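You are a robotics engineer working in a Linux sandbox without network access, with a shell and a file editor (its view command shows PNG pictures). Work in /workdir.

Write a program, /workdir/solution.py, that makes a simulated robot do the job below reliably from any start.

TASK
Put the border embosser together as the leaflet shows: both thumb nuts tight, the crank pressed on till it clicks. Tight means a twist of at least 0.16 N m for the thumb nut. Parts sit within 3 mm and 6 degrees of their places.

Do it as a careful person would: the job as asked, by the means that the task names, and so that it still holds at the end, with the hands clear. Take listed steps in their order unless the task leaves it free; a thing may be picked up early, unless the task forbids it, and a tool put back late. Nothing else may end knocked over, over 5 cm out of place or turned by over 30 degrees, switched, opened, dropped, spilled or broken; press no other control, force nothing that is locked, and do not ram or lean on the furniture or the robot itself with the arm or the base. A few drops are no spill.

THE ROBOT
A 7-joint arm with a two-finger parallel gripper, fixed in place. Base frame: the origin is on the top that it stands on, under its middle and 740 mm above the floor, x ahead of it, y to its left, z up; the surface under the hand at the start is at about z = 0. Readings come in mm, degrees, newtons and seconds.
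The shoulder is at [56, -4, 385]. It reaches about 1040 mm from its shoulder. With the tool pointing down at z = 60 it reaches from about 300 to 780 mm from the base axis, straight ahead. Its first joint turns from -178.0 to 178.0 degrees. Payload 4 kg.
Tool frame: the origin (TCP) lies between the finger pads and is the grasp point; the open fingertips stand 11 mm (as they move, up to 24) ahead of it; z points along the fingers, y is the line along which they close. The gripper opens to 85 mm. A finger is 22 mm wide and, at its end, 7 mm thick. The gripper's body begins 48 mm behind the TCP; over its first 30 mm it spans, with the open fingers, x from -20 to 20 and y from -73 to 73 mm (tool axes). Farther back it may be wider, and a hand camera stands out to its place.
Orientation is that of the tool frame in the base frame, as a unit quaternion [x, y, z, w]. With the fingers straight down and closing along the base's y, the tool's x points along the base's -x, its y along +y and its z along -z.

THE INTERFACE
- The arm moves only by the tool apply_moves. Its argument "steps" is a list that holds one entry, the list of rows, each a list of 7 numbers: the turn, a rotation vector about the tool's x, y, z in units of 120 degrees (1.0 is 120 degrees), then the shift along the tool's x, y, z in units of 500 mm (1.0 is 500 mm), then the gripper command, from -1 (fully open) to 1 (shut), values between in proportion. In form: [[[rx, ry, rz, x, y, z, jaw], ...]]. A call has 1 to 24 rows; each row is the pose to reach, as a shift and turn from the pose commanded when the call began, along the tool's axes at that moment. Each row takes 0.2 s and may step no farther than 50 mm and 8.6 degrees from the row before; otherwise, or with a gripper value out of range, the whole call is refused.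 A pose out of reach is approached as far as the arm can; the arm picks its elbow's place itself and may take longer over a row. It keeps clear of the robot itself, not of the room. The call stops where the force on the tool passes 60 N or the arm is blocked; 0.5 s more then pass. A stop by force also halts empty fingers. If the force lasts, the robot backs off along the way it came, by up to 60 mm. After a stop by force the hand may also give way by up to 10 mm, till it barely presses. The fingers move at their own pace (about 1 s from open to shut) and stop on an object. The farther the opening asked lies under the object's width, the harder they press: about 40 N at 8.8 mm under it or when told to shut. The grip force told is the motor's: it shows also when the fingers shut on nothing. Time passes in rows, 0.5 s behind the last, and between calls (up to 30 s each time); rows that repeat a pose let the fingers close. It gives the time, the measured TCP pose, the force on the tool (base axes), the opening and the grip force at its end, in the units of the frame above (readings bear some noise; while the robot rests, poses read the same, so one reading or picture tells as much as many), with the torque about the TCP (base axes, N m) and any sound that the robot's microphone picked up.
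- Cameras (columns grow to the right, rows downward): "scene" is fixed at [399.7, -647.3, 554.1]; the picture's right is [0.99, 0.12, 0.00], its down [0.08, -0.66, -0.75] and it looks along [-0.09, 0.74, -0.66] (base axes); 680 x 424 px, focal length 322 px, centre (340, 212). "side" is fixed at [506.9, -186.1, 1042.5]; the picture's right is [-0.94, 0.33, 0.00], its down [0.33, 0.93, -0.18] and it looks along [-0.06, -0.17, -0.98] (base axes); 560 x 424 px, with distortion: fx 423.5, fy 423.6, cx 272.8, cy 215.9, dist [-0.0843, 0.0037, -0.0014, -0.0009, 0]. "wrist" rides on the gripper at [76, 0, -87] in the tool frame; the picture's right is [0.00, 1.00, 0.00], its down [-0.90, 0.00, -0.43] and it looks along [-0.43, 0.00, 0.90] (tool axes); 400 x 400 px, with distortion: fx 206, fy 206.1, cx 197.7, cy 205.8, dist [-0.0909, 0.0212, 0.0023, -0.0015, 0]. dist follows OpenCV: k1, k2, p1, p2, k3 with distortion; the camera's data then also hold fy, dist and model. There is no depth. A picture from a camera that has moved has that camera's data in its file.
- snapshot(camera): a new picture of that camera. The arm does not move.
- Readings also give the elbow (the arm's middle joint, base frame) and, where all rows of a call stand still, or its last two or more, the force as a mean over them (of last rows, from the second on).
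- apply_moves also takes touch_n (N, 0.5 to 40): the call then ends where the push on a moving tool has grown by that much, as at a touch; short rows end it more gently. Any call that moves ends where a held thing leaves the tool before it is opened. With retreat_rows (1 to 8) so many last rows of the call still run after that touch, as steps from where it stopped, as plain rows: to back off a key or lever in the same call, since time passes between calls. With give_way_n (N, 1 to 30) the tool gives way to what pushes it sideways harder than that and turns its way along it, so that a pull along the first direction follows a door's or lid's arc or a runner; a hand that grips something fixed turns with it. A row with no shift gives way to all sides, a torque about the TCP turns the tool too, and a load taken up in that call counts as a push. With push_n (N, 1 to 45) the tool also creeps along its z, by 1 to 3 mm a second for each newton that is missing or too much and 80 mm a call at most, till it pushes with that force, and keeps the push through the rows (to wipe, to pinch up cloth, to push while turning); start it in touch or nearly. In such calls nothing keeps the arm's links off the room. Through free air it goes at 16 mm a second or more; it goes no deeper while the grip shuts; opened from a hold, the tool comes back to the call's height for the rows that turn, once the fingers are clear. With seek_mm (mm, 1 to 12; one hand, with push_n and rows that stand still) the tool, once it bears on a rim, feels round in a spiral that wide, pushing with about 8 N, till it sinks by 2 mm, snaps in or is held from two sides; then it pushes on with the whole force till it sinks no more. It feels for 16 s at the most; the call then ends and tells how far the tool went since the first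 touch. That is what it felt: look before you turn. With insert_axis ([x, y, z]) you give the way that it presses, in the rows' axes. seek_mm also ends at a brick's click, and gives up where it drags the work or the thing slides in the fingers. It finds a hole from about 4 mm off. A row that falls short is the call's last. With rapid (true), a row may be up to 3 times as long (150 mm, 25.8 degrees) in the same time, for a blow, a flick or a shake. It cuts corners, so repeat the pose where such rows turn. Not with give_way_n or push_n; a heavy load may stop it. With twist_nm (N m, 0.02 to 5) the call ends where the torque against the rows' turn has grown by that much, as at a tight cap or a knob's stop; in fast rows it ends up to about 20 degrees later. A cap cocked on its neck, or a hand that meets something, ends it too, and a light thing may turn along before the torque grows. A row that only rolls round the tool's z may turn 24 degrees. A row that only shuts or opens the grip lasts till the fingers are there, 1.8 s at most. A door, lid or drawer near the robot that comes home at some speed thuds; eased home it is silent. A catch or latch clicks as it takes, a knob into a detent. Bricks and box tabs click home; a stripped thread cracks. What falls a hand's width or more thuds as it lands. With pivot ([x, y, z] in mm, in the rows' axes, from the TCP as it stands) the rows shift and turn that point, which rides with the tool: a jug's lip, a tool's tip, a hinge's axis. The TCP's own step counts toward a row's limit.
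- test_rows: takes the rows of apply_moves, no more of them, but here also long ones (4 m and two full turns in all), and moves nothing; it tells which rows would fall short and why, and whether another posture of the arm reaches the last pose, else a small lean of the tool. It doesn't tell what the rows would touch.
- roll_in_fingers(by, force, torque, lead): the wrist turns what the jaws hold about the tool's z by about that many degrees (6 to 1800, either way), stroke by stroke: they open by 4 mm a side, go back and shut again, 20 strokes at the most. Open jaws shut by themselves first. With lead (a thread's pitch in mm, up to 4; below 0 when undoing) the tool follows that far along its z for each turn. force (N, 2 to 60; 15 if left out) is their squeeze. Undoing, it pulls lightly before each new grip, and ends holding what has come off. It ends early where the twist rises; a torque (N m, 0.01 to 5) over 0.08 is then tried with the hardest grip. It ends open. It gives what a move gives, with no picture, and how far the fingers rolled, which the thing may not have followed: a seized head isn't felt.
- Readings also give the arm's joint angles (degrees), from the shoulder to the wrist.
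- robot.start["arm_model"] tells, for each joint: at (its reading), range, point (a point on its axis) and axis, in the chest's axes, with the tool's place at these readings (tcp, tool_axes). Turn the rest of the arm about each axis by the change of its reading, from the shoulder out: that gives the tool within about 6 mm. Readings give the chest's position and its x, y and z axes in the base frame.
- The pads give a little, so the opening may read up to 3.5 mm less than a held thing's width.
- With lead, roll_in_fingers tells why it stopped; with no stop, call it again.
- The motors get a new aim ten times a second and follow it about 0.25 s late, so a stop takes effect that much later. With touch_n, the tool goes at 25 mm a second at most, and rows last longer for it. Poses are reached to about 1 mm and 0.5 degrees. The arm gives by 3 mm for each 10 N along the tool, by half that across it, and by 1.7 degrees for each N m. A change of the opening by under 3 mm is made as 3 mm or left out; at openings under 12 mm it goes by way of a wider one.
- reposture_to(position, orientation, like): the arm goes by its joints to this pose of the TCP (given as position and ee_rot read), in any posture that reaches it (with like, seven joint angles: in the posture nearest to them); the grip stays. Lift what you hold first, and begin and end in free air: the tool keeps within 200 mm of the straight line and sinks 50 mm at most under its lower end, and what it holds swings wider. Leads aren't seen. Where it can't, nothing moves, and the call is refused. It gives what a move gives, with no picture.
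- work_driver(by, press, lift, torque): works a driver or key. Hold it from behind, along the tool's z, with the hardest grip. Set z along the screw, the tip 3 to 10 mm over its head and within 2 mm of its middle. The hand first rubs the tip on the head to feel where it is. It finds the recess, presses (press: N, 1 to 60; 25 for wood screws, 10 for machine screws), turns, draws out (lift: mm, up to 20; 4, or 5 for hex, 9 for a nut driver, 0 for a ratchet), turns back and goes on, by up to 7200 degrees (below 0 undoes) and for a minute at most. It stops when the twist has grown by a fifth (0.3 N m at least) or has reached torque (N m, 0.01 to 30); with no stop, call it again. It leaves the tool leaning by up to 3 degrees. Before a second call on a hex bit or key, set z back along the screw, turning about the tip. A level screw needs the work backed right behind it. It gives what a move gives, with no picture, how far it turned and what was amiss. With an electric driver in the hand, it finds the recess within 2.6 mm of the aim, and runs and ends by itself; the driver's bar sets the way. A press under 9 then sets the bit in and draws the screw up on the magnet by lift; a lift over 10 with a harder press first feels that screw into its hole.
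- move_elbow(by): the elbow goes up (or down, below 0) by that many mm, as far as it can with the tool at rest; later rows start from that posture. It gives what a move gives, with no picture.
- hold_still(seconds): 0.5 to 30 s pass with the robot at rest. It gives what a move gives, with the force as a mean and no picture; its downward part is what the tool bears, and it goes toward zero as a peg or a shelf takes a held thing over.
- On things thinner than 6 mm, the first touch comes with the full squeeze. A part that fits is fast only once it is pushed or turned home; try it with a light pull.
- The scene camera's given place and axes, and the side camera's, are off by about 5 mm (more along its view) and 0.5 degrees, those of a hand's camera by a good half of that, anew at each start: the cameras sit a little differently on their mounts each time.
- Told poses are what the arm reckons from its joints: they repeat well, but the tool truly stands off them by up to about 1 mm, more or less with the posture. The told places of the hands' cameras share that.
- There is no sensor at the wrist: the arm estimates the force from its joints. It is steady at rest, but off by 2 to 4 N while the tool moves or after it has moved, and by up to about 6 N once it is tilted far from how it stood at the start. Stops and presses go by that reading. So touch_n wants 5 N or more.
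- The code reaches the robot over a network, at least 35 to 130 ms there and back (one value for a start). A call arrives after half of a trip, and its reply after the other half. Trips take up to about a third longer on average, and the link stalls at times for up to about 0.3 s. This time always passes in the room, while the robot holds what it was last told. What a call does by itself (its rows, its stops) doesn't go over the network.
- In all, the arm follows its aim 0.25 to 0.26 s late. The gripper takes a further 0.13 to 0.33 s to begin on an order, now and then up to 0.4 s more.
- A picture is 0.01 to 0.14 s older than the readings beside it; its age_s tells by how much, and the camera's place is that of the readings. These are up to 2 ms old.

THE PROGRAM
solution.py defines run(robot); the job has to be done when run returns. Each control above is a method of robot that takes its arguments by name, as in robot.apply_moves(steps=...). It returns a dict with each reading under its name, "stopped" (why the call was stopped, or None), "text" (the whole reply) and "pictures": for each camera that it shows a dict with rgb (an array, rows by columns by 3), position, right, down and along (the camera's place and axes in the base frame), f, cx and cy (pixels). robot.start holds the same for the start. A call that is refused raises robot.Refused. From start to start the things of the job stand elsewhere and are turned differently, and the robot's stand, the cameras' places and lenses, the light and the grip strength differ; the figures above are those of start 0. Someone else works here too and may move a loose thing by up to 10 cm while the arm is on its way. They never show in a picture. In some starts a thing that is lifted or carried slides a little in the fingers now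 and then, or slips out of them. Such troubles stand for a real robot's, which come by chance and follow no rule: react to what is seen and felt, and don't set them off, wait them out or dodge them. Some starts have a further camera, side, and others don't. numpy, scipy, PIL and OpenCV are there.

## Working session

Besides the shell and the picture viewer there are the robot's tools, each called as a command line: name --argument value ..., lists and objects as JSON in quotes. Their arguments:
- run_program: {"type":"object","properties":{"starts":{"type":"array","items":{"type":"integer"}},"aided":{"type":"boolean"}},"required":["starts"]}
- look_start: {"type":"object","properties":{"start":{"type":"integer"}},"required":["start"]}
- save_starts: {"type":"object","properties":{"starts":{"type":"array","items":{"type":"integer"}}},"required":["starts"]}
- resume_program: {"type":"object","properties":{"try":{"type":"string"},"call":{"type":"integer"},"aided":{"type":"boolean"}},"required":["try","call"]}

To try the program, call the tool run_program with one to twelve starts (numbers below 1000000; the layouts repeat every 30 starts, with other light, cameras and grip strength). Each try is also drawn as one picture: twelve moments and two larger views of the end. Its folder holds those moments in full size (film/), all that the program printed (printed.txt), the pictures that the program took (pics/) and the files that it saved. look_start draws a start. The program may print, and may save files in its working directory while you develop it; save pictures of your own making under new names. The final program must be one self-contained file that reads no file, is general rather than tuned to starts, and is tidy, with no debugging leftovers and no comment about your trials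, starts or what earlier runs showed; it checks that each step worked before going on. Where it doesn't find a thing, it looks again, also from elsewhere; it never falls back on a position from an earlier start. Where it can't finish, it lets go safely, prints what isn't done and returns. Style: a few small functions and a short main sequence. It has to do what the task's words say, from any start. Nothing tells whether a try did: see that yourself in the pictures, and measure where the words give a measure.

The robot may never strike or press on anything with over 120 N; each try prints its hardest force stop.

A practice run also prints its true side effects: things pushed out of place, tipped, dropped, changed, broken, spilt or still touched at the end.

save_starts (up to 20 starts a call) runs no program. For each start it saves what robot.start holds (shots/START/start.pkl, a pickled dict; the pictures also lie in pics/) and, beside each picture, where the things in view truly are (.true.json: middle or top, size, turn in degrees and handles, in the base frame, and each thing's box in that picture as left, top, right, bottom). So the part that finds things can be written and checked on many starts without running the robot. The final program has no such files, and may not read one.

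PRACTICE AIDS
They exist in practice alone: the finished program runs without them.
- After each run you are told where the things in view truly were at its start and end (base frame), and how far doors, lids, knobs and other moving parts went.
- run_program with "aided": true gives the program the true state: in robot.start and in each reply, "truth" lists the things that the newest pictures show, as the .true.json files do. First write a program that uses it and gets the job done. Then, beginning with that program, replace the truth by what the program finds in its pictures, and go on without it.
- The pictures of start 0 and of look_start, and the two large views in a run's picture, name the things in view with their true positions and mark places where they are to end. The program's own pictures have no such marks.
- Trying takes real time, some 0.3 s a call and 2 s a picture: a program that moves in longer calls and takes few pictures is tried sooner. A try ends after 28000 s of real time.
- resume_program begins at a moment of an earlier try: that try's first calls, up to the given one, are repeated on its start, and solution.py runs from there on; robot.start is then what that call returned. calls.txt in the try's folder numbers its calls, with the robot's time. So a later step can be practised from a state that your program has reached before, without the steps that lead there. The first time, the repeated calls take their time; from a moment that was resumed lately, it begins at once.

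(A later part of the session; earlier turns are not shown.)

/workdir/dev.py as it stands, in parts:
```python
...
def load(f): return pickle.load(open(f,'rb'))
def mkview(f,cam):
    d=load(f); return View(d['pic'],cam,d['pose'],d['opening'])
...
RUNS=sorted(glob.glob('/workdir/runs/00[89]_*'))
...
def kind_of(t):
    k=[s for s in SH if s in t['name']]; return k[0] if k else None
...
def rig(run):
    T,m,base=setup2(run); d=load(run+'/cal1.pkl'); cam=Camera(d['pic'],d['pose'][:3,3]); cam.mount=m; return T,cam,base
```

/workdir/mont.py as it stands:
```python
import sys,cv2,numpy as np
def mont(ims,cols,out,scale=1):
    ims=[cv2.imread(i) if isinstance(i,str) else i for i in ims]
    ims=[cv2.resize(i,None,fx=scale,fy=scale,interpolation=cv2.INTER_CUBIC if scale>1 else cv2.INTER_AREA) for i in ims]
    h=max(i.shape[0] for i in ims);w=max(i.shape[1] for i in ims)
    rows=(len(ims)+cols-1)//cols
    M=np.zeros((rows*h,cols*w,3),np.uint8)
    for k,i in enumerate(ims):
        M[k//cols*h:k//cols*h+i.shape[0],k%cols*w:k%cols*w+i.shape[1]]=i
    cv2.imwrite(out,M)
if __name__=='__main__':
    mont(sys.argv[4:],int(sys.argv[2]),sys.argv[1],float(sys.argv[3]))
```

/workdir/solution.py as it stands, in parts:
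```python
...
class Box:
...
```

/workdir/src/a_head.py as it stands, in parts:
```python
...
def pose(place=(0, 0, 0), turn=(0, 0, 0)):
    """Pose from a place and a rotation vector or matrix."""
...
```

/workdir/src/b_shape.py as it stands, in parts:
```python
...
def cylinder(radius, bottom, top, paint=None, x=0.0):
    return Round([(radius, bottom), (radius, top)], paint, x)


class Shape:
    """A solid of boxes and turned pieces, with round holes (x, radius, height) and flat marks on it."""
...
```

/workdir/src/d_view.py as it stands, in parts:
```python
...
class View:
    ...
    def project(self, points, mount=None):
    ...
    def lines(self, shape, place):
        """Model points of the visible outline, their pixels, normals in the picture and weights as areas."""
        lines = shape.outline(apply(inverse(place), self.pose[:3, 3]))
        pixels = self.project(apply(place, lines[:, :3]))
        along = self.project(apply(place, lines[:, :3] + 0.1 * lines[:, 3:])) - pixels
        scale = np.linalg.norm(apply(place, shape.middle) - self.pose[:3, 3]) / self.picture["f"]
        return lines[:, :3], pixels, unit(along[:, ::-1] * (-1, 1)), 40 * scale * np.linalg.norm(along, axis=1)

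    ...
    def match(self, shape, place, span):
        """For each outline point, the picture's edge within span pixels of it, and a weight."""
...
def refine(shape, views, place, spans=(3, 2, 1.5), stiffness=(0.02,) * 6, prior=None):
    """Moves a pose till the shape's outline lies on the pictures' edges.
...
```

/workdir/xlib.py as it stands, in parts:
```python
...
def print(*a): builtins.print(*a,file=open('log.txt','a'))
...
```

```bash
cd /workdir && ls runs/008_start10 | tr '\n' ' '; echo; ls runs/012_start52 | tr '\n' ' '; echo; cat d5.py; python3 -c "
import pickle
st=pickle.load(open('shots/0/start.pkl','rb')); print(st['arm_model']); print(st['text']); print(st.keys())
print(pickle.load(open('runs/008_start10/near3.tru','rb')))"; cat runs/012_start52/log.txt | head -80
```

```text
all.tru cal0.pkl cal1.pkl cal2.pkl calls.txt film film.png hi0.pkl hi1.pkl hi2.pkl lo0.pkl lo1.pkl lo2.pkl lo3.pkl log.txt near0.tru near0_0.pkl near0_1.pkl near1.tru near1_0.pkl near1_1.pkl near2.tru near2_0.pkl near2_1.pkl near3.tru near3_0.pkl near3_1.pkl near4.tru near4_0.pkl near4_1.pkl near5.tru near5_0.pkl near5_1.pkl near6.tru near6_0.pkl near6_1.pkl near7.tru near7_0.pkl near7_1.pkl pics printed.txt setup.pk solution.py 
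00cal.pkl 01cal.pkl 02cal.pkl 03cal.pkl 04near.pkl 05near.pkl 06held.pkl 07over.pkl 08after.pkl 09near.pkl 10near.pkl 11held.pkl 12over.pkl 13after.pkl 14near.pkl 15near.pkl 16held.pkl 17over.pkl 18after.pkl 19near.pkl 20near.pkl 21held.pkl 22over.pkl 23after.pkl 24near.pkl 25near.pkl 26held.pkl 27over.pkl 28after.pkl 29near.pkl 30near.pkl 31held.pkl 32over.pkl 33after.pkl 34near.pkl 35near.pkl 36held.pkl 37over.pkl 38after.pkl 39near.pkl 40near.pkl 41held.pkl 42over.pkl 43after.pkl 44near.pkl 45near.pkl 46held.pkl 47over.pkl 48after.pkl 49near.pkl 50near.pkl 51held.pkl 52over.pkl 53after.pkl 54near.pkl 55near.pkl 56held.pkl 57over.pkl 58after.pkl 59near.pkl 60near.pkl 61held.pkl 62over.pkl 63after.pkl 64near.pkl 65near.pkl 66held.pkl 67over.pkl 68after.pkl base.pk calls.txt film film.png log.txt pics printed.txt solution.py 
from dev import *
D={}; TABLE=Shape([Box(0,115,600,20,-9,-8,'wood'),Box(375,-50,40,280,-9,-8,'wood'),Box(-375,-50,40,280,-9,-8,'wood')],gap=5)
for run in RUNS:
    T,cam,base=rig(run); print(run[-8:],base[:3,3],round(heading(base[:3,0]),2),cam.mount[:3,3],turn_of(cam.mount),end=' ')
    V=[mkview(f,cam) for f in sorted(glob.glob(run+'/[cln]*.pkl'))]
    def px(sh,P,W):
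        o=[]
        for v in W:
            p,a,k=sh.faces(apply(inverse(P),v.pose[:3,3]),P[2,:3]); q=v.project(apply(P,p)); ok=(v.at(v.clear,q)>0)&(a>np.median(a)*.5 if len(a) else True)
            o.append(np.c_[v.at(v.image,q),k,a][ok])
        return np.vstack(o)
    m=px(BOARD_SHAPE,base,V[:7]); mat=np.median(m[:,:3],axis=0); print('mat',mat)
    L=[m,px(BASE_SHAPE,base,V[:7]),px(TABLE,base,V)]+[px(STAND_SHAPE,base@shift(x,30),V) for x in (170,-170)]
    for t in T:
        k=kind_of(t)
        if k and not t['tilt'] and k!='plate':
            sh=SH[k]; P=pose(t['centre'],[0,0,t['yaw']])@shift(*-sh.middle); W=sorted([v for v in V if v.at(v.clear,v.project(np.array(t['centre'])))],key=lambda v:distance(v.pose,P))[:3]
            if len(W)>1: P=refine(sh,W,P,stiffness=(.1,.1,1,3,3,.1)); L.append(px(sh,P,W))
    L=np.vstack(L); L[:,:3]*=np.array([80,100,135])/mat; D[run]=L
pickle.dump(D,open('paints.pk','wb'))
A=np.vstack(list(D.values())); O=[]
for k,n in enumerate(PAINTS):
    c=A[A[:,3]==k][:,:3]; c=c[np.random.permutation(len(c))[:5000]]; s=c.sum(1)+30; a=(c[:,0]-c[:,2])/s; b=(c[:,1]-(c[:,0]+c[:,2])/2)/s; l=np.log(s/345)
    im=np.full((600,300,3),128,np.uint8)
    for y in (100,200,400,500): cv2.line(im,(0,y),(300,y),(110,110,110))
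    for x in (50,100,150,200,250): cv2.line(im,(x,0),(x,600),(110,110,110))
    for ai,bi,li,ci in zip(a,b,l,c):
        col=tuple(map(int,np.clip(ci[::-1],0,255))); cv2.circle(im,(int(100+ai*350),int(150-bi*600)),1,col,-1); cv2.circle(im,(int(100+ai*350),int(420-li*100)),1,col,-1)
    cv2.putText(im,n,(5,15),0,.6,(0,255,255)); O.append(im)
mont(O,5,'v/a.png')
{'at': [-41.51, 24.05, 5.15, 99.16, -2.5, 56.9, -132.47], 'range': [[-175.0, 175.0], [-126.0, 126.0], [-175.0, 175.0], [2.0, 145.0], [-175.0, 175.0], [-117.0, 117.0], [-175.0, 175.0]], 'point': [[60.0, 0.0, -128.3], [56.4, -4.0, 0.0], [116.4, -65.6, 192.1], [185.2, -118.0, 384.0], [307.6, -242.5, 270.0], [367.6, -307.9, 212.1], [367.7, -307.8, 44.7]], 'axis': [[0.0, 0.0, 1.0], [0.6627, 0.7488, 0.0], [-0.3052, 0.2701, -0.9132], [0.7214, 0.6915, -0.0366], [-0.5651, 0.6184, 0.5461], [0.7382, 0.6746, 0.0], [0.0, -0.0001, 1.0]], 'slides': [False, False, False, False, False, False, False], 'tcp': [367.7, -307.8, -97.4], 'tool_axes': [[-1.0, 0.0008, 0.0], [0.0008, 1.0, 0.0001], [0.0, 0.0001, -1.0]]}
time_s: 0.0
position: [367.6, -307.8, 287.3]
ee_rot: [0.001, 1.0, 0.0, 0.0]
wrist_force: [0.0, 0.0, 0.0]
moment: [0.0, 0.0, 0.0]
opening: 85.1
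finger_force: 0.0
joint angles: [-41.5, 24.1, 5.1, 99.2, -2.5, 56.9, -132.5]
elbow: [185.0, -117.8, 768.9]
chest position: [0.1, -0.0, 384.7]
chest axes: [[1.0, -0.0004, 0.0], [0.0004, 1.0, 0.0], [0.0, 0.0, 1.0]]
dict_keys(['stopped', 'text', 'time_s', 'position', 'ee_rot', 'wrist_force', 'moment', 'opening', 'finger_force', 'joint angles', 'elbow', 'chest position', 'chest axes', 'pictures', 'arm_model'])
{'name': 'rubber roller', 'centre': [570.0, 146.0, 42.0], 'size': [30.0, 30.0, 68.0], 'yaw': -45.0, 'tilt': 0, 'foot_top_z': [8.0, 76.0]}
  repose
B [462.6   3.2   8. ] 134.87169526106035
== bronze bush [641.0, -232.0, 16.0]
  fit [ 640.1 -231.9   16.9] 0.03864825657946558
   err [ 0.5 -0.4 -0.5] [ 0.5 -0.4 -0.5] [-0.4  0.8 -0.4] [ 0.3 -0.3  0.9] [-0.2 -0.1 -0.2]
  at t 36.8 pos [640.5, -231.7, 39.4] F [0.7, 1.0, 0.4] M [-0.38, 0.21, 0.09] op 38.5 0.0 None None
  grip t 38.9 pos [640.5, -231.8, 39.7] F [0.6, 1.0, 0.4] M [-0.38, 0.19, 0.09] op 21.7 37.0 None None
  lifted t 41.2 pos [640.3, -232.2, 70.4] F [0.3, 0.8, 0.9] M [-0.1, 0.19, 0.01] op 21.7 37.1 None None
   err [-1.2  0.6 -0.1] [-1.1  0.4 -0.3] [ 0.6 -0.2 -0.3] [-0.   0.2 -0.1] [ 0.1 -0.3 -0.1]
  over t 49.3 pos [473.2, -7.8, 62.1] F [0.1, 0.6, 0.1] M [-0.14, 0.03, 0.16] op 21.7 37.1 None None
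  down dz -0.8 t 51.3 pos [473.5, -7.7, 48.2] F [1.1, -0.1, 0.3] M [-0.1, 0.17, 0.23] op 21.7 37.0 stopped in row 4: the force on the tool changed by as much as was asked; the commanded pose now lies on the row's line, as far along as the tool got None
      >> {'stopped in row 4': "the force on the tool changed by as much as was asked; the commanded pose now lies on the row's line, as far along as the tool got"} ["stopped in row 4: the force on the tool changed by as much as was asked; the commanded pose now lies on the row's line, as far along as the tool got"]
  truth [('bronze bush', array([-15.3,  -0.9,  17. ]), 0), ('bronze bush', array([-126.3,  -11.8,    8. ]), 0)]
== bronze bush [324.0, 270.0, 16.0]
  fit [323.5 270.   17.2] 0.02448928870110252
   err [-0.9  0.7 -0.3] [-0.9  0.8 -0.4] [ 0.2 -0.3  0.3] [ 0.2 -0.3  0.2] [-0.  0. -0.]
  at t 70.0 pos [323.4, 270.3, 40.1] F [1.2, 0.1, 0.4] M [-0.16, 0.19, 0.06] op 38.5 0.0 None None
  grip t 72.1 pos [323.4, 270.3, 40.1] F [1.2, 0.3, 0.5] M [-0.18, 0.2, 0.05] op 22.0 37.0 None None
  lifted t 74.5 pos [323.2, 270.0, 70.7] F [-0.1, 0.6, -0.7] M [-0.07, 0.1, 0.01] op 22.0 37.4 None None
   err [0.1 0.3 0.1] [ 0.2  0.1 -0.1] [0.2 0.1 0.1] [ 0.5  0.9 -0.8] [-0.   0.3 -0.1]
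  over t 83.6 pos [451.5, 13.2, 62.9] F [-0.7, 0.8, -0.1] M [-0.19, -0.26, 0.14] op 22.0 37.0 None None
  down dz -0.5 t 85.5 pos [451.5, 14.2, 48.5] F [-0.3, 0.4, 1.3] M [-0.18, -0.1, 0.28] op 22.0 36.7 stopped in row 4: the force on the tool changed by as much as was asked; the commanded pose now lies on the row's line, as far along as the tool got None
      >> {'stopped in row 4': "the force on the tool changed by as much as was asked; the commanded pose now lies on the row's line, as far along as the tool got"} ["stopped in row 4: the force on the tool changed by as much as was asked; the commanded pose now lies on the row's line, as far along as the tool got"]
  truth [('bronze bush', array([-15.3,  -0.9,  17. ]), 0), ('bronze bush', array([15.8, -0.9, 17. ]), 0), ('bronze bush', array([-126.3,  -11.8,    8. ]), 0)]
== rubber roller [370.0, 74.0, 42.0]
  fit [369.4  74.   42.9] 0.15403644527387197
   err [0.3 0.4 0. ] [ 0.4  0.5 -0.1] [ 0.  -0.1 -0.1] [-0.3 -0.   0.2] [-0.2 -0.1 -0. ]
  at t 103.4 pos [369.0, 74.0, 61.1] F [0.5, -0.1, 0.6] M [-0.01, -0.06, 0.2] op 46.5 0.0 None None
  grip t 105.3 pos [369.0, 74.1, 61.2] F [0.5, -0.3, 0.6] M [0.02, -0.05, 0.2] op 29.7 37.2 None None
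  lifted t 107.7 pos [369.3, 74.2, 91.2] F [-0.9, -0.2, -0.4] M [-0.09, -0.05, 0.25] op 29.7 36.8 None None
   err [-0.1  0.3  0.1] [-0.   0.2 -0.1] [-0.   0.2  0.2] [ 0.6 -0.1 -0.7] [-0.3 -0.  -0.4]
  over t 115.9 pos [473.9, -8.0, 93.7] F [1.2, 0.0, -0.6] M [-0.17, 0.18, 0.3] op 29.7 37.1 None None
  down dz -0.9 t 118.2 pos [473.0, -7.2, 70.1] F [-1.2, 0.5, 0.4] M [-0.39, -0.11, 0.29] op 29.7 37.5 stopped in row 6: the force on the tool changed by as much as was asked; the commanded pose now lies on the row's line, as far along as the tool got None
      >> {'stopped in row 6': "the force on the tool changed by as much as was asked; the commanded pose now lies on the row's line, as far along as the tool got"} ["stopped in row 6: the force on the tool changed by as much as was asked; the commanded pose now lies on the row's line, as far along as the tool got"]
  truth [('rubber roller', array([-15.3,  -0.9,  43. ]), 0)]
== brass pattern roller [410.0, -62.0, 51.0]
  fit [409.5 -62.2  51.6] 0.12694297406837404
   err [ 0.4 -0.1  0.5] [ 0.5 -0.1  0.3] [ 0.4 -0.1  0.4] [-0.6 -0.3 -0.7] [-0.1  0.1  0.1]
  at t 135.1 pos [408.8, -61.8, 62.0] F [0.4, 0.6, 0.3] M [-0.17, 0.12, 0.17] op 46.5 0.1 None None
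  grip t 137.1 pos [408.7, -61.7, 62.1] F [0.5, 1.3, 0.3] M [-0.26, 0.15, 0.16] op 29.7 37.5 None None
  lifted t 139.2 pos [409.7, -63.2, 90.6] F [-1.3, 0.4, -3.2] M [-0.18, -0.08, 0.22] op 29.7 37.3 None None
   err [ 1.  -0.1  0. ] [ 0.9 -0.   0. ] [-0.2  0.5  0.1] [-0.4 -0.6  0.3] [-0.4  0.  -0.4]
  over t 148.1 pos [451.8, 14.7, 92.7] F [0.5, 0.5, -1.9] M [-0.05, 0.19, 0.18] op 29.7 37.2 None None
  down dz 0.3 t 150.1 pos [451.9, 13.9, 71.3] F [-0.5, -0.2, -1.7] M [0.09, 0.0, 0.33] op 29.7 37.3 stopped in row 5: the force on the tool changed by as much as was asked; the commanded pose now lies on the row's line, as far along as the tool got None
      >> {'stopped in row 5': "the force on the tool changed by as much as was asked; the commanded pose now lies on the row's line, as far along as the tool got"} ["stopped in row 5: the force on the tool changed by as much as was asked; the commanded pose now lies on the row's line, as far along as the tool got"]
  truth [('brass pattern roller', array([14.4, -0.9, 52. ]), 0)]
== strip guide [615.0, -205.0, 34.0]
  fit [ 614.4 -205.    34.2] 0.06419309939093433
   err [-0.1 -0.2 -0.1] [-0.  -0.3 -0.1] [-0.  -0.3 -0.1] [ 0.4  0.1 -0.2] [-0.   0.6  0.1]
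  at t 168.1 pos [614.9, -204.9, 63.5] F [0.2, 1.1, 0.0] M [-0.3, 0.21, 0.28] op 36.4 0.0 None None
  grip t 169.5 pos [614.9, -204.9, 63.5] F [-0.1, 1.0, 0.2] M [-0.3, 0.19, 0.28] op 19.9 31.4 None None
  lifted t 171.8 pos [614.7, -205.1, 92.7] F [0.0, 0.7, -0.4] M [-0.26, -0.01, 0.1] op 19.9 31.4 None None
   err [-1.2 -0.9  0.4] [-1.2 -0.7  0.3] [0.5 0.9 0.7] [-0.1 -0.3 -0.4] [0.1 0.4 0.3]
  over t 179.6 pos [441.7, -17.0, 85.4] F [0.4, -0.5, 0.0] M [-0.1, 0.1, 0.24] op 19.9 31.8 None None
  down dz 0.7 t 181.4 pos [442.6, -17.0, 71.7] F [-0.8, -0.4, 1.0] M [-0.04, -0.17, 0.17] op 19.9 31.2 stopped in row 4: the force on the tool changed by as much as was asked; the commanded pose now lies on the row's line, as far along as the tool got None
      >> {'stopped in row 4': "the force on the tool changed by as much as was asked; the commanded pose now lies on the row's line, as far along as the tool got"} ["stopped in row 4: the force on the tool changed by as much as was asked; the commanded pose now lies on the row's line, as far along as the tool got"]
  truth [('strip guide', array([-0.5, 28.1, 34. ]), 0)]
== strip guide [254.0, 156.0, 34.0]
  fit [254.2 155.5  34.9] 0.08264213577952766
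   err [-0.5  0.5 -0.1] [-0.4  0.6 -0.2] [0.7 0.4 0. ] [-0.4 -0.4  0.1] [-0.1 -0.1  0.1]
  at t 198.9 pos [253.7, 155.3, 63.2] F [-0.2, 0.5, -0.1] M [-0.33, 0.19, 0.13] op 36.0 0.0 None None
  grip t 200.8 pos [253.6, 155.2, 63.1] F [0.1, 0.4, 0.3] M [-0.25, 0.19, 0.1] op 19.9 30.1 None None
  lifted t 203.1 pos [254.4, 155.1, 93.2] F [-0.2, 0.3, -0.6] M [-0.24, 0.01, 0.13] op 19.9 29.8 None None
   err [-0.2 -0.7  0.4] [-0.3 -0.5  1.4] [ 0.4  0.2 -0.6] [-0.2 -0.5  0.4] [0.4 0.2 0.1]
  over t 211.0 pos [482.6, 23.8, 84.6] F [0.1, -0.2, 0.6] M [-0.05, 0.17, 0.16] op 19.9 29.9 None None
  down dz 0.1 t 213.0 pos [483.6, 24.2, 71.1] F [0.0, 1.3, 0.8] M [-0.16, 0.12, 0.18] op 19.9 29.5 stopped in row 4: the force on the tool changed by as much as was asked; the commanded pose now lies on the row's line, as far along as the tool got None
      >> {'stopped in row 4': "the force on the tool changed by as much as was asked; the commanded pose now lies on the row's line, as far along as the tool got"} ["stopped in row 4: the force on the tool changed by as much as was asked; the commanded pose now lies on the row's line, as far along as the tool got"]
  truth [('strip guide', array([-0.5, 28.1, 34. ]), 0), ('strip guide', array([ -0.4, -29.9,  34. ]), 0)]
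== spacer sleeve [668.0, -145.0, 31.0]
  fit [ 667.7 -144.9   31.2] 0.07600473574956977
   err [0.2 0.1 0. ] [ 0.3  0.2 -0.3] [ 0.3  0.3 -0.4] [0.2 0.2 1.2] [-0.1 -0.2 -0.3]
  at t 230.9 pos [667.9, -145.2, 56.1] F [0.7, 0.7, 1.5] M [-0.14, 0.25, 0.02] op 34.3 0.1 None None
  grip t 232.4 pos [668.0, -145.2, 56.3] F [0.7, 0.4, 1.8] M [-0.09, 0.24, 0.02] op 17.8 30.2 None None
  lifted t 234.7 pos [667.9, -144.5, 87.3] F [0.6, 0.7, 0.0] M [-0.21, 0.17, 0.12] op 17.8 30.0 None None
   err [-0.5 -0.2 -0.6] [-0.3 -0.2 -0.6] [-0.4 -0.1  0.7] [ 0.2  1.  -0.5] [ 0.1 -0.  -0.1]
  over t 242.0 pos [505.7, -41.5, 147.3] F [-0.1, 0.4, -0.3] M [-0.19, 0.04, 0.18] op 17.8 30.0 None None
  down dz 54.4 t 244.0 pos [506.9, -41.7, 127.4] F [0.6, 1.4, 1.3] M [-0.22, 0.14, 0.24] op 17.8 29.9 stopped in row 6: the force on the tool changed by as much as was asked; the commanded pose now lies on the row's line, as far along as the tool got None
      >> {'stopped in row 6': "the force on the tool changed by as much as was asked; the commanded pose now lies on the row's line, as far along as the tool got"} ["stopped in row 6: the force on the tool changed by as much as was asked; the commanded pose now lies on the row's line, as far along as the tool got"]
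  seek d [ 0.4 -0.  -0.4] t 250.1 pos [506.7, -40.8, 72.6] F [-0.2, 1.1, 1.4] M [-0.19, -0.15, 0.04] op 17.8 29.7 stopped in row 3: it sank and bears again, or is held from two sides; the commanded pose is now the measured one None
      >> {'mean force': [-0.4, 0.48, 5.49], 'the tool went since the first touch': [0.0, 0.7, -54.7], 'stopped in row 3': 'it sank and bears again, or is held from two sides; the commanded pose is now the measured one'} ['stopped in row 3: it sank and bears again, or is held from two sides; the commanded pose is now the measured one']
```

```bash
cd /workdir && python3 -c "
import pickle,glob
S=set()
for f in sorted(glob.glob('runs/012_start52/*after.pkl')+glob.glob('runs/012_start52/*cal.pkl')+glob.glob('runs/015_start52/*.pkl')):
    for t in pickle.load(open(f,'rb'))['truth']: S.add((t['name'],tuple(t['size']),tuple(t['foot_top_z']),t['centre'][2],t['tilt']))
for s in sorted(S): print(s)
"; sed -n 80,200p runs/012_start52/log.txt | cut -c1-260 | grep -v "^      >>" | grep -v "err \|  at t\|grip t\|lifted"
```

```text
('border embosser board', (700.0, 300.0, 25.0), (0.0, 25.0), 13.0, 0)
('border embosser leaflet', (420.0, 193.0, 265.0), (0.0, 265.0), 133.0, 0)
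('brass pattern roller', (30.0, 30.0, 86.0), (8.0, 94.0), 51.0, 0)
('brass pattern roller', (30.0, 30.0, 86.0), (17.0, 103.0), 60.0, 0)
('bridge plate', (152.0, 30.0, 8.0), (18.0, 26.0), 22.0, 0)
('bridge plate', (152.0, 30.0, 8.0), (70.0, 79.0), 74.0, 0)
('bridge plate', (152.0, 30.0, 8.0), (70.0, 79.0), 75.0, 0)
('bridge plate', (152.0, 30.0, 8.0), (71.0, 79.0), 75.0, 0)
('bronze bush', (22.0, 22.0, 17.0), (8.0, 25.0), 16.0, 0)
('bronze bush', (22.0, 22.0, 17.0), (16.0, 33.0), 25.0, 0)
('bronze bush', (22.0, 22.0, 17.0), (71.0, 87.0), 79.0, 0)
('bronze bush', (22.0, 22.0, 17.0), (71.0, 88.0), 79.0, 0)
('embosser base', (164.0, 92.0, 84.0), (8.0, 92.0), 50.0, 0)
('hand crank', (58.0, 20.0, 46.0), (5.0, 29.0), 17.0, 90)
('rubber roller', (30.0, 30.0, 68.0), (8.0, 76.0), 42.0, 0)
('rubber roller', (30.0, 30.0, 68.0), (17.0, 85.0), 51.0, 0)
('spacer sleeve', (18.0, 18.0, 46.0), (8.0, 55.0), 31.0, 0)
('spacer sleeve', (18.0, 18.0, 46.0), (24.0, 70.0), 47.0, 0)
('spacer sleeve', (18.0, 18.0, 46.0), (24.0, 71.0), 47.0, 0)
('strip guide', (20.0, 12.0, 52.0), (8.0, 60.0), 34.0, 0)
('strip guide', (20.0, 12.0, 52.0), (16.0, 68.0), 42.0, 0)
('thumb nut', (28.0, 28.0, 14.0), (8.0, 22.0), 15.0, 0)
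('thumb nut', (28.0, 28.0, 14.0), (78.0, 92.0), 85.0, 0)
('thumb nut', (28.0, 28.0, 14.0), (79.0, 93.0), 86.0, 0)
('thumb nut', (28.0, 28.0, 14.0), (83.0, 97.0), 90.0, 0)
  truth [('spacer sleeve', array([-62.7,  -0.3,  39. ]), 0)]
== spacer sleeve [315.0, 209.0, 31.0]
  fit [314.2 208.3  31.2] 0.07244461653106017
  over t 280.8 pos [418.8, 47.3, 146.9] F [0.3, 0.5, 0.2] M [-0.21, 0.17, 0.1] op 17.8 28.3 None None
  down dz 0.7 t 285.1 pos [418.7, 46.7, 73.7] F [0.4, 0.5, 1.1] M [-0.29, 0.24, 0.09] op 17.8 27.9 stopped in row 16: the force on the tool changed by as much as was asked; the commanded pose now lies on the row's line, as far along as the tool got None
  truth [('spacer sleeve', array([-62.7,  -0.3,  39. ]), 0), ('spacer sleeve', array([62.5, -0.7, 39. ]), 0)]
== bridge plate [535.0, 76.0, 22.0]
  fit [535.1  75.3  22.9] 0.17770086011166514
  over t 312.6 pos [463.1, 2.3, 134.4] F [0.4, 0.1, -0.3] M [-0.16, -0.11, 0.1] op 30.1 31.3 None None
  down dz 0.2 t 315.5 pos [462.5, 3.9, 95.1] F [-0.4, 0.9, 1.8] M [-0.09, -0.04, 0.31] op 30.1 31.6 stopped in row 9: the force on the tool changed by as much as was asked; the commanded pose now lies on the row's line, as far along as the tool got None
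  truth [('bridge plate', array([ 0.3, -0.9, 67. ]), 0)]
== bronze bush [560.0, -78.0, 16.0]
  fit [559.4 -77.7  16.9] 0.027767262940966226
  over t 344.2 pos [474.0, -7.7, 124.9] F [-0.3, 1.0, -0.5] M [-0.4, -0.08, 0.14] op 22.0 37.0 None None
  down dz -0.3 t 346.2 pos [473.9, -7.5, 103.1] F [0.3, 0.6, 0.9] M [-0.29, -0.15, 0.22] op 22.0 37.1 stopped in row 5: the force on the tool changed by as much as was asked; the commanded pose now lies on the row's line, as far along as the tool got None
  truth [('bronze bush', array([-15.3,  -0.9,  17. ]), 0), ('bronze bush', array([14.4, -0.9, 17. ]), 0), ('bronze bush', array([-16. ,  -1.6,  71. ]), 0)]
== bronze bush [286.0, 299.0, 16.0]
  fit [286.1 298.8  16.9] 0.02847706773087589
  over t 378.5 pos [451.9, 14.7, 142.4] F [0.1, 0.3, 0.7] M [-0.12, 0.06, 0.26] op 22.0 37.0 None None
  down dz -1.0 t 381.4 pos [452.2, 13.8, 102.4] F [0.6, 0.7, 0.1] M [-0.25, 0.15, 0.18] op 22.0 37.4 stopped in row 9: the force on the tool changed by as much as was asked; the commanded pose now lies on the row's line, as far along as the tool got None
  truth [('bronze bush', array([-15.3,  -0.9,  17. ]), 0), ('bronze bush', array([14.4, -0.9, 17. ]), 0), ('bronze bush', array([-16. ,  -1.6,  71. ]), 0), ('bronze bush', array([14.4, -0.9, 71. ]), 0)]
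== thumb nut [724.0, -65.0, 15.0]
  fit [723.3 -65.3  15.6] 0.042737328837899734
  over t 410.6 pos [505.9, -41.0, 126.0] F [-0.8, 0.3, -0.7] M [0.0, 0.02, 0.11] op 27.6 37.3 None None
  down dz 13.5 t 412.1 pos [506.0, -40.2, 119.9] F [-2.0, 2.2, 0.2] M [-0.18, 0.07, 0.27] op 27.6 37.3 stopped in row 4: the force on the tool changed by as much as was asked; the commanded pose now lies on the row's line, as far along as the tool got None
  roll dz 11.7 t 476.2 pos [506.6, -40.6, 118.1] F [1.6, 1.0, 0.7] M [-0.25, 0.18, 0.11] op 41.6 0.0 None None
  roll dz 13.7 t 519.9 pos [503.3, -48.4, 120.1] F [0.3, 0.7, 0.2] M [-0.28, 0.18, 0.13] op 0.0 27.1 the grip shut on nothing None
  roll dz 13.7 t 522.0 pos [503.5, -48.5, 120.1] F [0.6, 0.9, 0.1] M [-0.29, 0.17, 0.13] op 0.0 27.7 the jaws are shut, and hold nothing None
  truth [('thumb nut', array([-63.4,  -3.9,  82. ]), 0)]
== thumb nut [604.0, 132.0, 15.0]
  fit [603.5 131.3  16. ] 0.04825899062104633
  over t 552.6 pos [419.0, 47.1, 125.6] F [0.8, 0.5, 1.0] M [-0.04, 0.23, 0.12] op 28.0 37.3 None None
  down dz 13.4 t 554.0 pos [418.6, 47.4, 119.8] F [-0.1, -0.6, 1.3] M [0.01, 0.21, 0.23] op 28.0 36.8 stopped in row 3: the force on the tool changed by as much as was asked; the commanded pose now lies on the row's line, as far along as the tool got None
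  roll dz 11.1 t 618.0 pos [419.7, 47.0, 117.5] F [0.2, 0.1, 0.4] M [0.02, -0.09, 0.14] op 41.6 0.2 None None
  roll dz 8.4 t 678.2 pos [420.0, 47.4, 114.8] F [-0.7, 0.8, -0.6] M [-0.29, -0.01, 0.03] op 41.6 0.1 None None
  roll dz 7.7 t 754.1 pos [419.3, 45.8, 114.1] F [-0.8, 0.4, -0.1] M [-0.16, 0.03, 0.13] op 41.3 0.1 None None
  truth [('thumb nut', array([-63.4,  -3.9,  82. ]), 0), ('thumb nut', array([61.1, -0.8, 78. ]), 0)]
```

```bash
cd /workdir && cat > d8.py <<'EOF'
from dev import *
# parametric refinement of part dimensions on upright parts standing on the mat
def mk(k,p):
    if k=='bush': return Shape([cylinder(p[0],0,p[1],'bronze'),cylinder(p[2],p[1],p[3],'bronze')],[(0,p[4],0),(0,p[4],p[3])],gap=1.5)
    if k=='nut': return Shape([cylinder(p[0],0,p[1],'dark'),cylinder(p[2],p[1],p[3],'dark')],[(0,p[4],0),(0,p[4],p[3])],gap=1.5)
    if k in('brass','rubber'): return Shape([cylinder(p[0],0,p[1],'steel'),cylinder(p[2],p[1],p[3],'dark'),cylinder(p[0],p[3],p[4],'steel')],gap=1.5)
    if k=='sleeve': return Shape([cylinder(p[0],0,p[1],'steel')],[(0,p[2],0),(0,p[2],p[1])],gap=1.5)
    if k=='guide': return Shape([Box(0,0,p[0],p[1],0,p[2],'pale')]+[Box(s*(p[0]+p[3])/4,0,(p[0]-p[3])/2,p[1],p[2],p[4],'pale') for s in(1,-1)],gap=1.5)
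P0=dict(bush=[6.9,7.5,11,16.7,4.3],nut=[9.5,4,14,14,4.2],brass=[3.9,16,15,51.5,86],rubber=[3.9,16,15,51.5,68],sleeve=[9,46.5,4.5],guide=[20,12,14,3,52])
D={k:[] for k in P0}
for run in RUNS:
    T,cam,base=rig(run)
    for f in sorted(glob.glob(run+'/near*.tru')):
        t=load(f); k=kind_of(t)
        if k in D and t['tilt']==0 and t['foot_top_z'][0]==8:
            D[k].append((t,[mkview(f[:-4]+f'_{j}.pkl',cam) for j in (0,1)]))
for k,L in D.items():
    p=np.array(P0[k],float); sh=mk(k,p)
    if not L: continue
    PS=[pose((*t['centre'][:2],8),[0,0,t['yaw']]) for t,V in L]
    def cost(p):
        sh=mk(k,p); c=0
        for (t,V),P in zip(L,PS):
            for v in V:
                pts,px,nm,ln=v.lines(sh,P); _,fd,_,w=v.match(sh,P,1.5)
                c+=(w*np.exp(-((fd-px)**2).sum(1)/0.5)*ln).sum()/ln.sum()
        return c/len(L)/2
    for it in range(2):
        sh=mk(k,p); PS=[refine(sh,V,P,stiffness=(.02,.02,3,5,5,.02)) for (t,V),P in zip(L,PS)]
        for i in range(len(p)):
            ds=np.arange(-1.5,1.51,.25); cs=[cost(p+d*np.eye(len(p))[i]) for d in ds]; p[i]+=ds[np.argmax(cs)]
    print(k,len(L),p,round(cost(p),3),'z free',np.array([refine(mk(k,p),V,P)[2,3] for (t,V),P in zip(L,PS)]).round(1))
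EOF
OMP_NUM_THREADS=1 python3 d8.py
```

```text
bush 10 [ 7.4   8.5  11.   16.95  3.8 ] 0.822 z free [7.6 8.2 8.4 8.6 8.1 8.1 8.3 9.  9.9 9.1]
nut 10 [ 6.5   4.25 14.   14.    3.95] 0.799 z free [9.2 8.6 8.5 8.7 8.2 9.  9.2 8.9 9.3 8.7]
brass 7 [ 3.65 17.5  14.75 51.75 85.75] 0.734 z free [8.  8.4 8.6 8.  8.3 7.8 8.2]
rubber 7 [ 3.65 17.5  14.75 51.5  67.5 ] 0.785 z free [8.5 8.  8.  8.5 8.9 8.2 7.8]
sleeve 10 [ 9.  46.5  4. ] 0.606 z free [7.9 8.6 8.1 8.2 7.9 7.7 8.1 8.4 8.4 9. ]
guide 10 [20.25 12.25 12.    2.75 51.75] 0.689 z free [8.3 9.  8.9 9.  9.  8.5 8.6 8.4 8.7 8.5]
```

```bash
cd /workdir && cat > d9.py <<'EOF'
from dev import *
O=[]
for run in RUNS:
    T,cam,base=rig(run)
    for f in sorted(glob.glob(run+'/near*.tru')):
        t=load(f); k=kind_of(t)
        if k==sys.argv[1] and (t['tilt']>0 or len(sys.argv)>2):
            for j in (0,1):
                v=mkview(f[:-4]+f'_{j}.pkl',cam); c=v.project(np.array(t['centre'],float)); h=max(t['size'])*.9; sc=150/h
                im=cv2.warpAffine(v.picture['rgb'][...,::-1],np.array([[sc,0,-sc*(c[0]-h)],[0,sc,-sc*(c[1]-h)]]),(300,300),flags=cv2.INTER_CUBIC)
                im=(255*(im/255.)**.6).astype(np.uint8); cv2.putText(im,f"{run[-7:]} t{t['tilt']}",(2,12),0,.45,(0,255,255)); O.append(im)
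if sys.argv[1]=='nut':
  for f in ['runs/012_start52/61held.pkl','runs/012_start52/62over.pkl','runs/012_start52/63after.pkl','runs/012_start52/68after.pkl']:
    im=load(f)['pic']['rgb'][...,::-1]; im=cv2.resize(im[150:330,110:290],(300,300),interpolation=cv2.INTER_CUBIC); O.append((255*(im/255.)**.6).astype(np.uint8))
mont(O,6,'v/a.png')
EOF
python3 d9.py nut all
```

```text
(no output)
```

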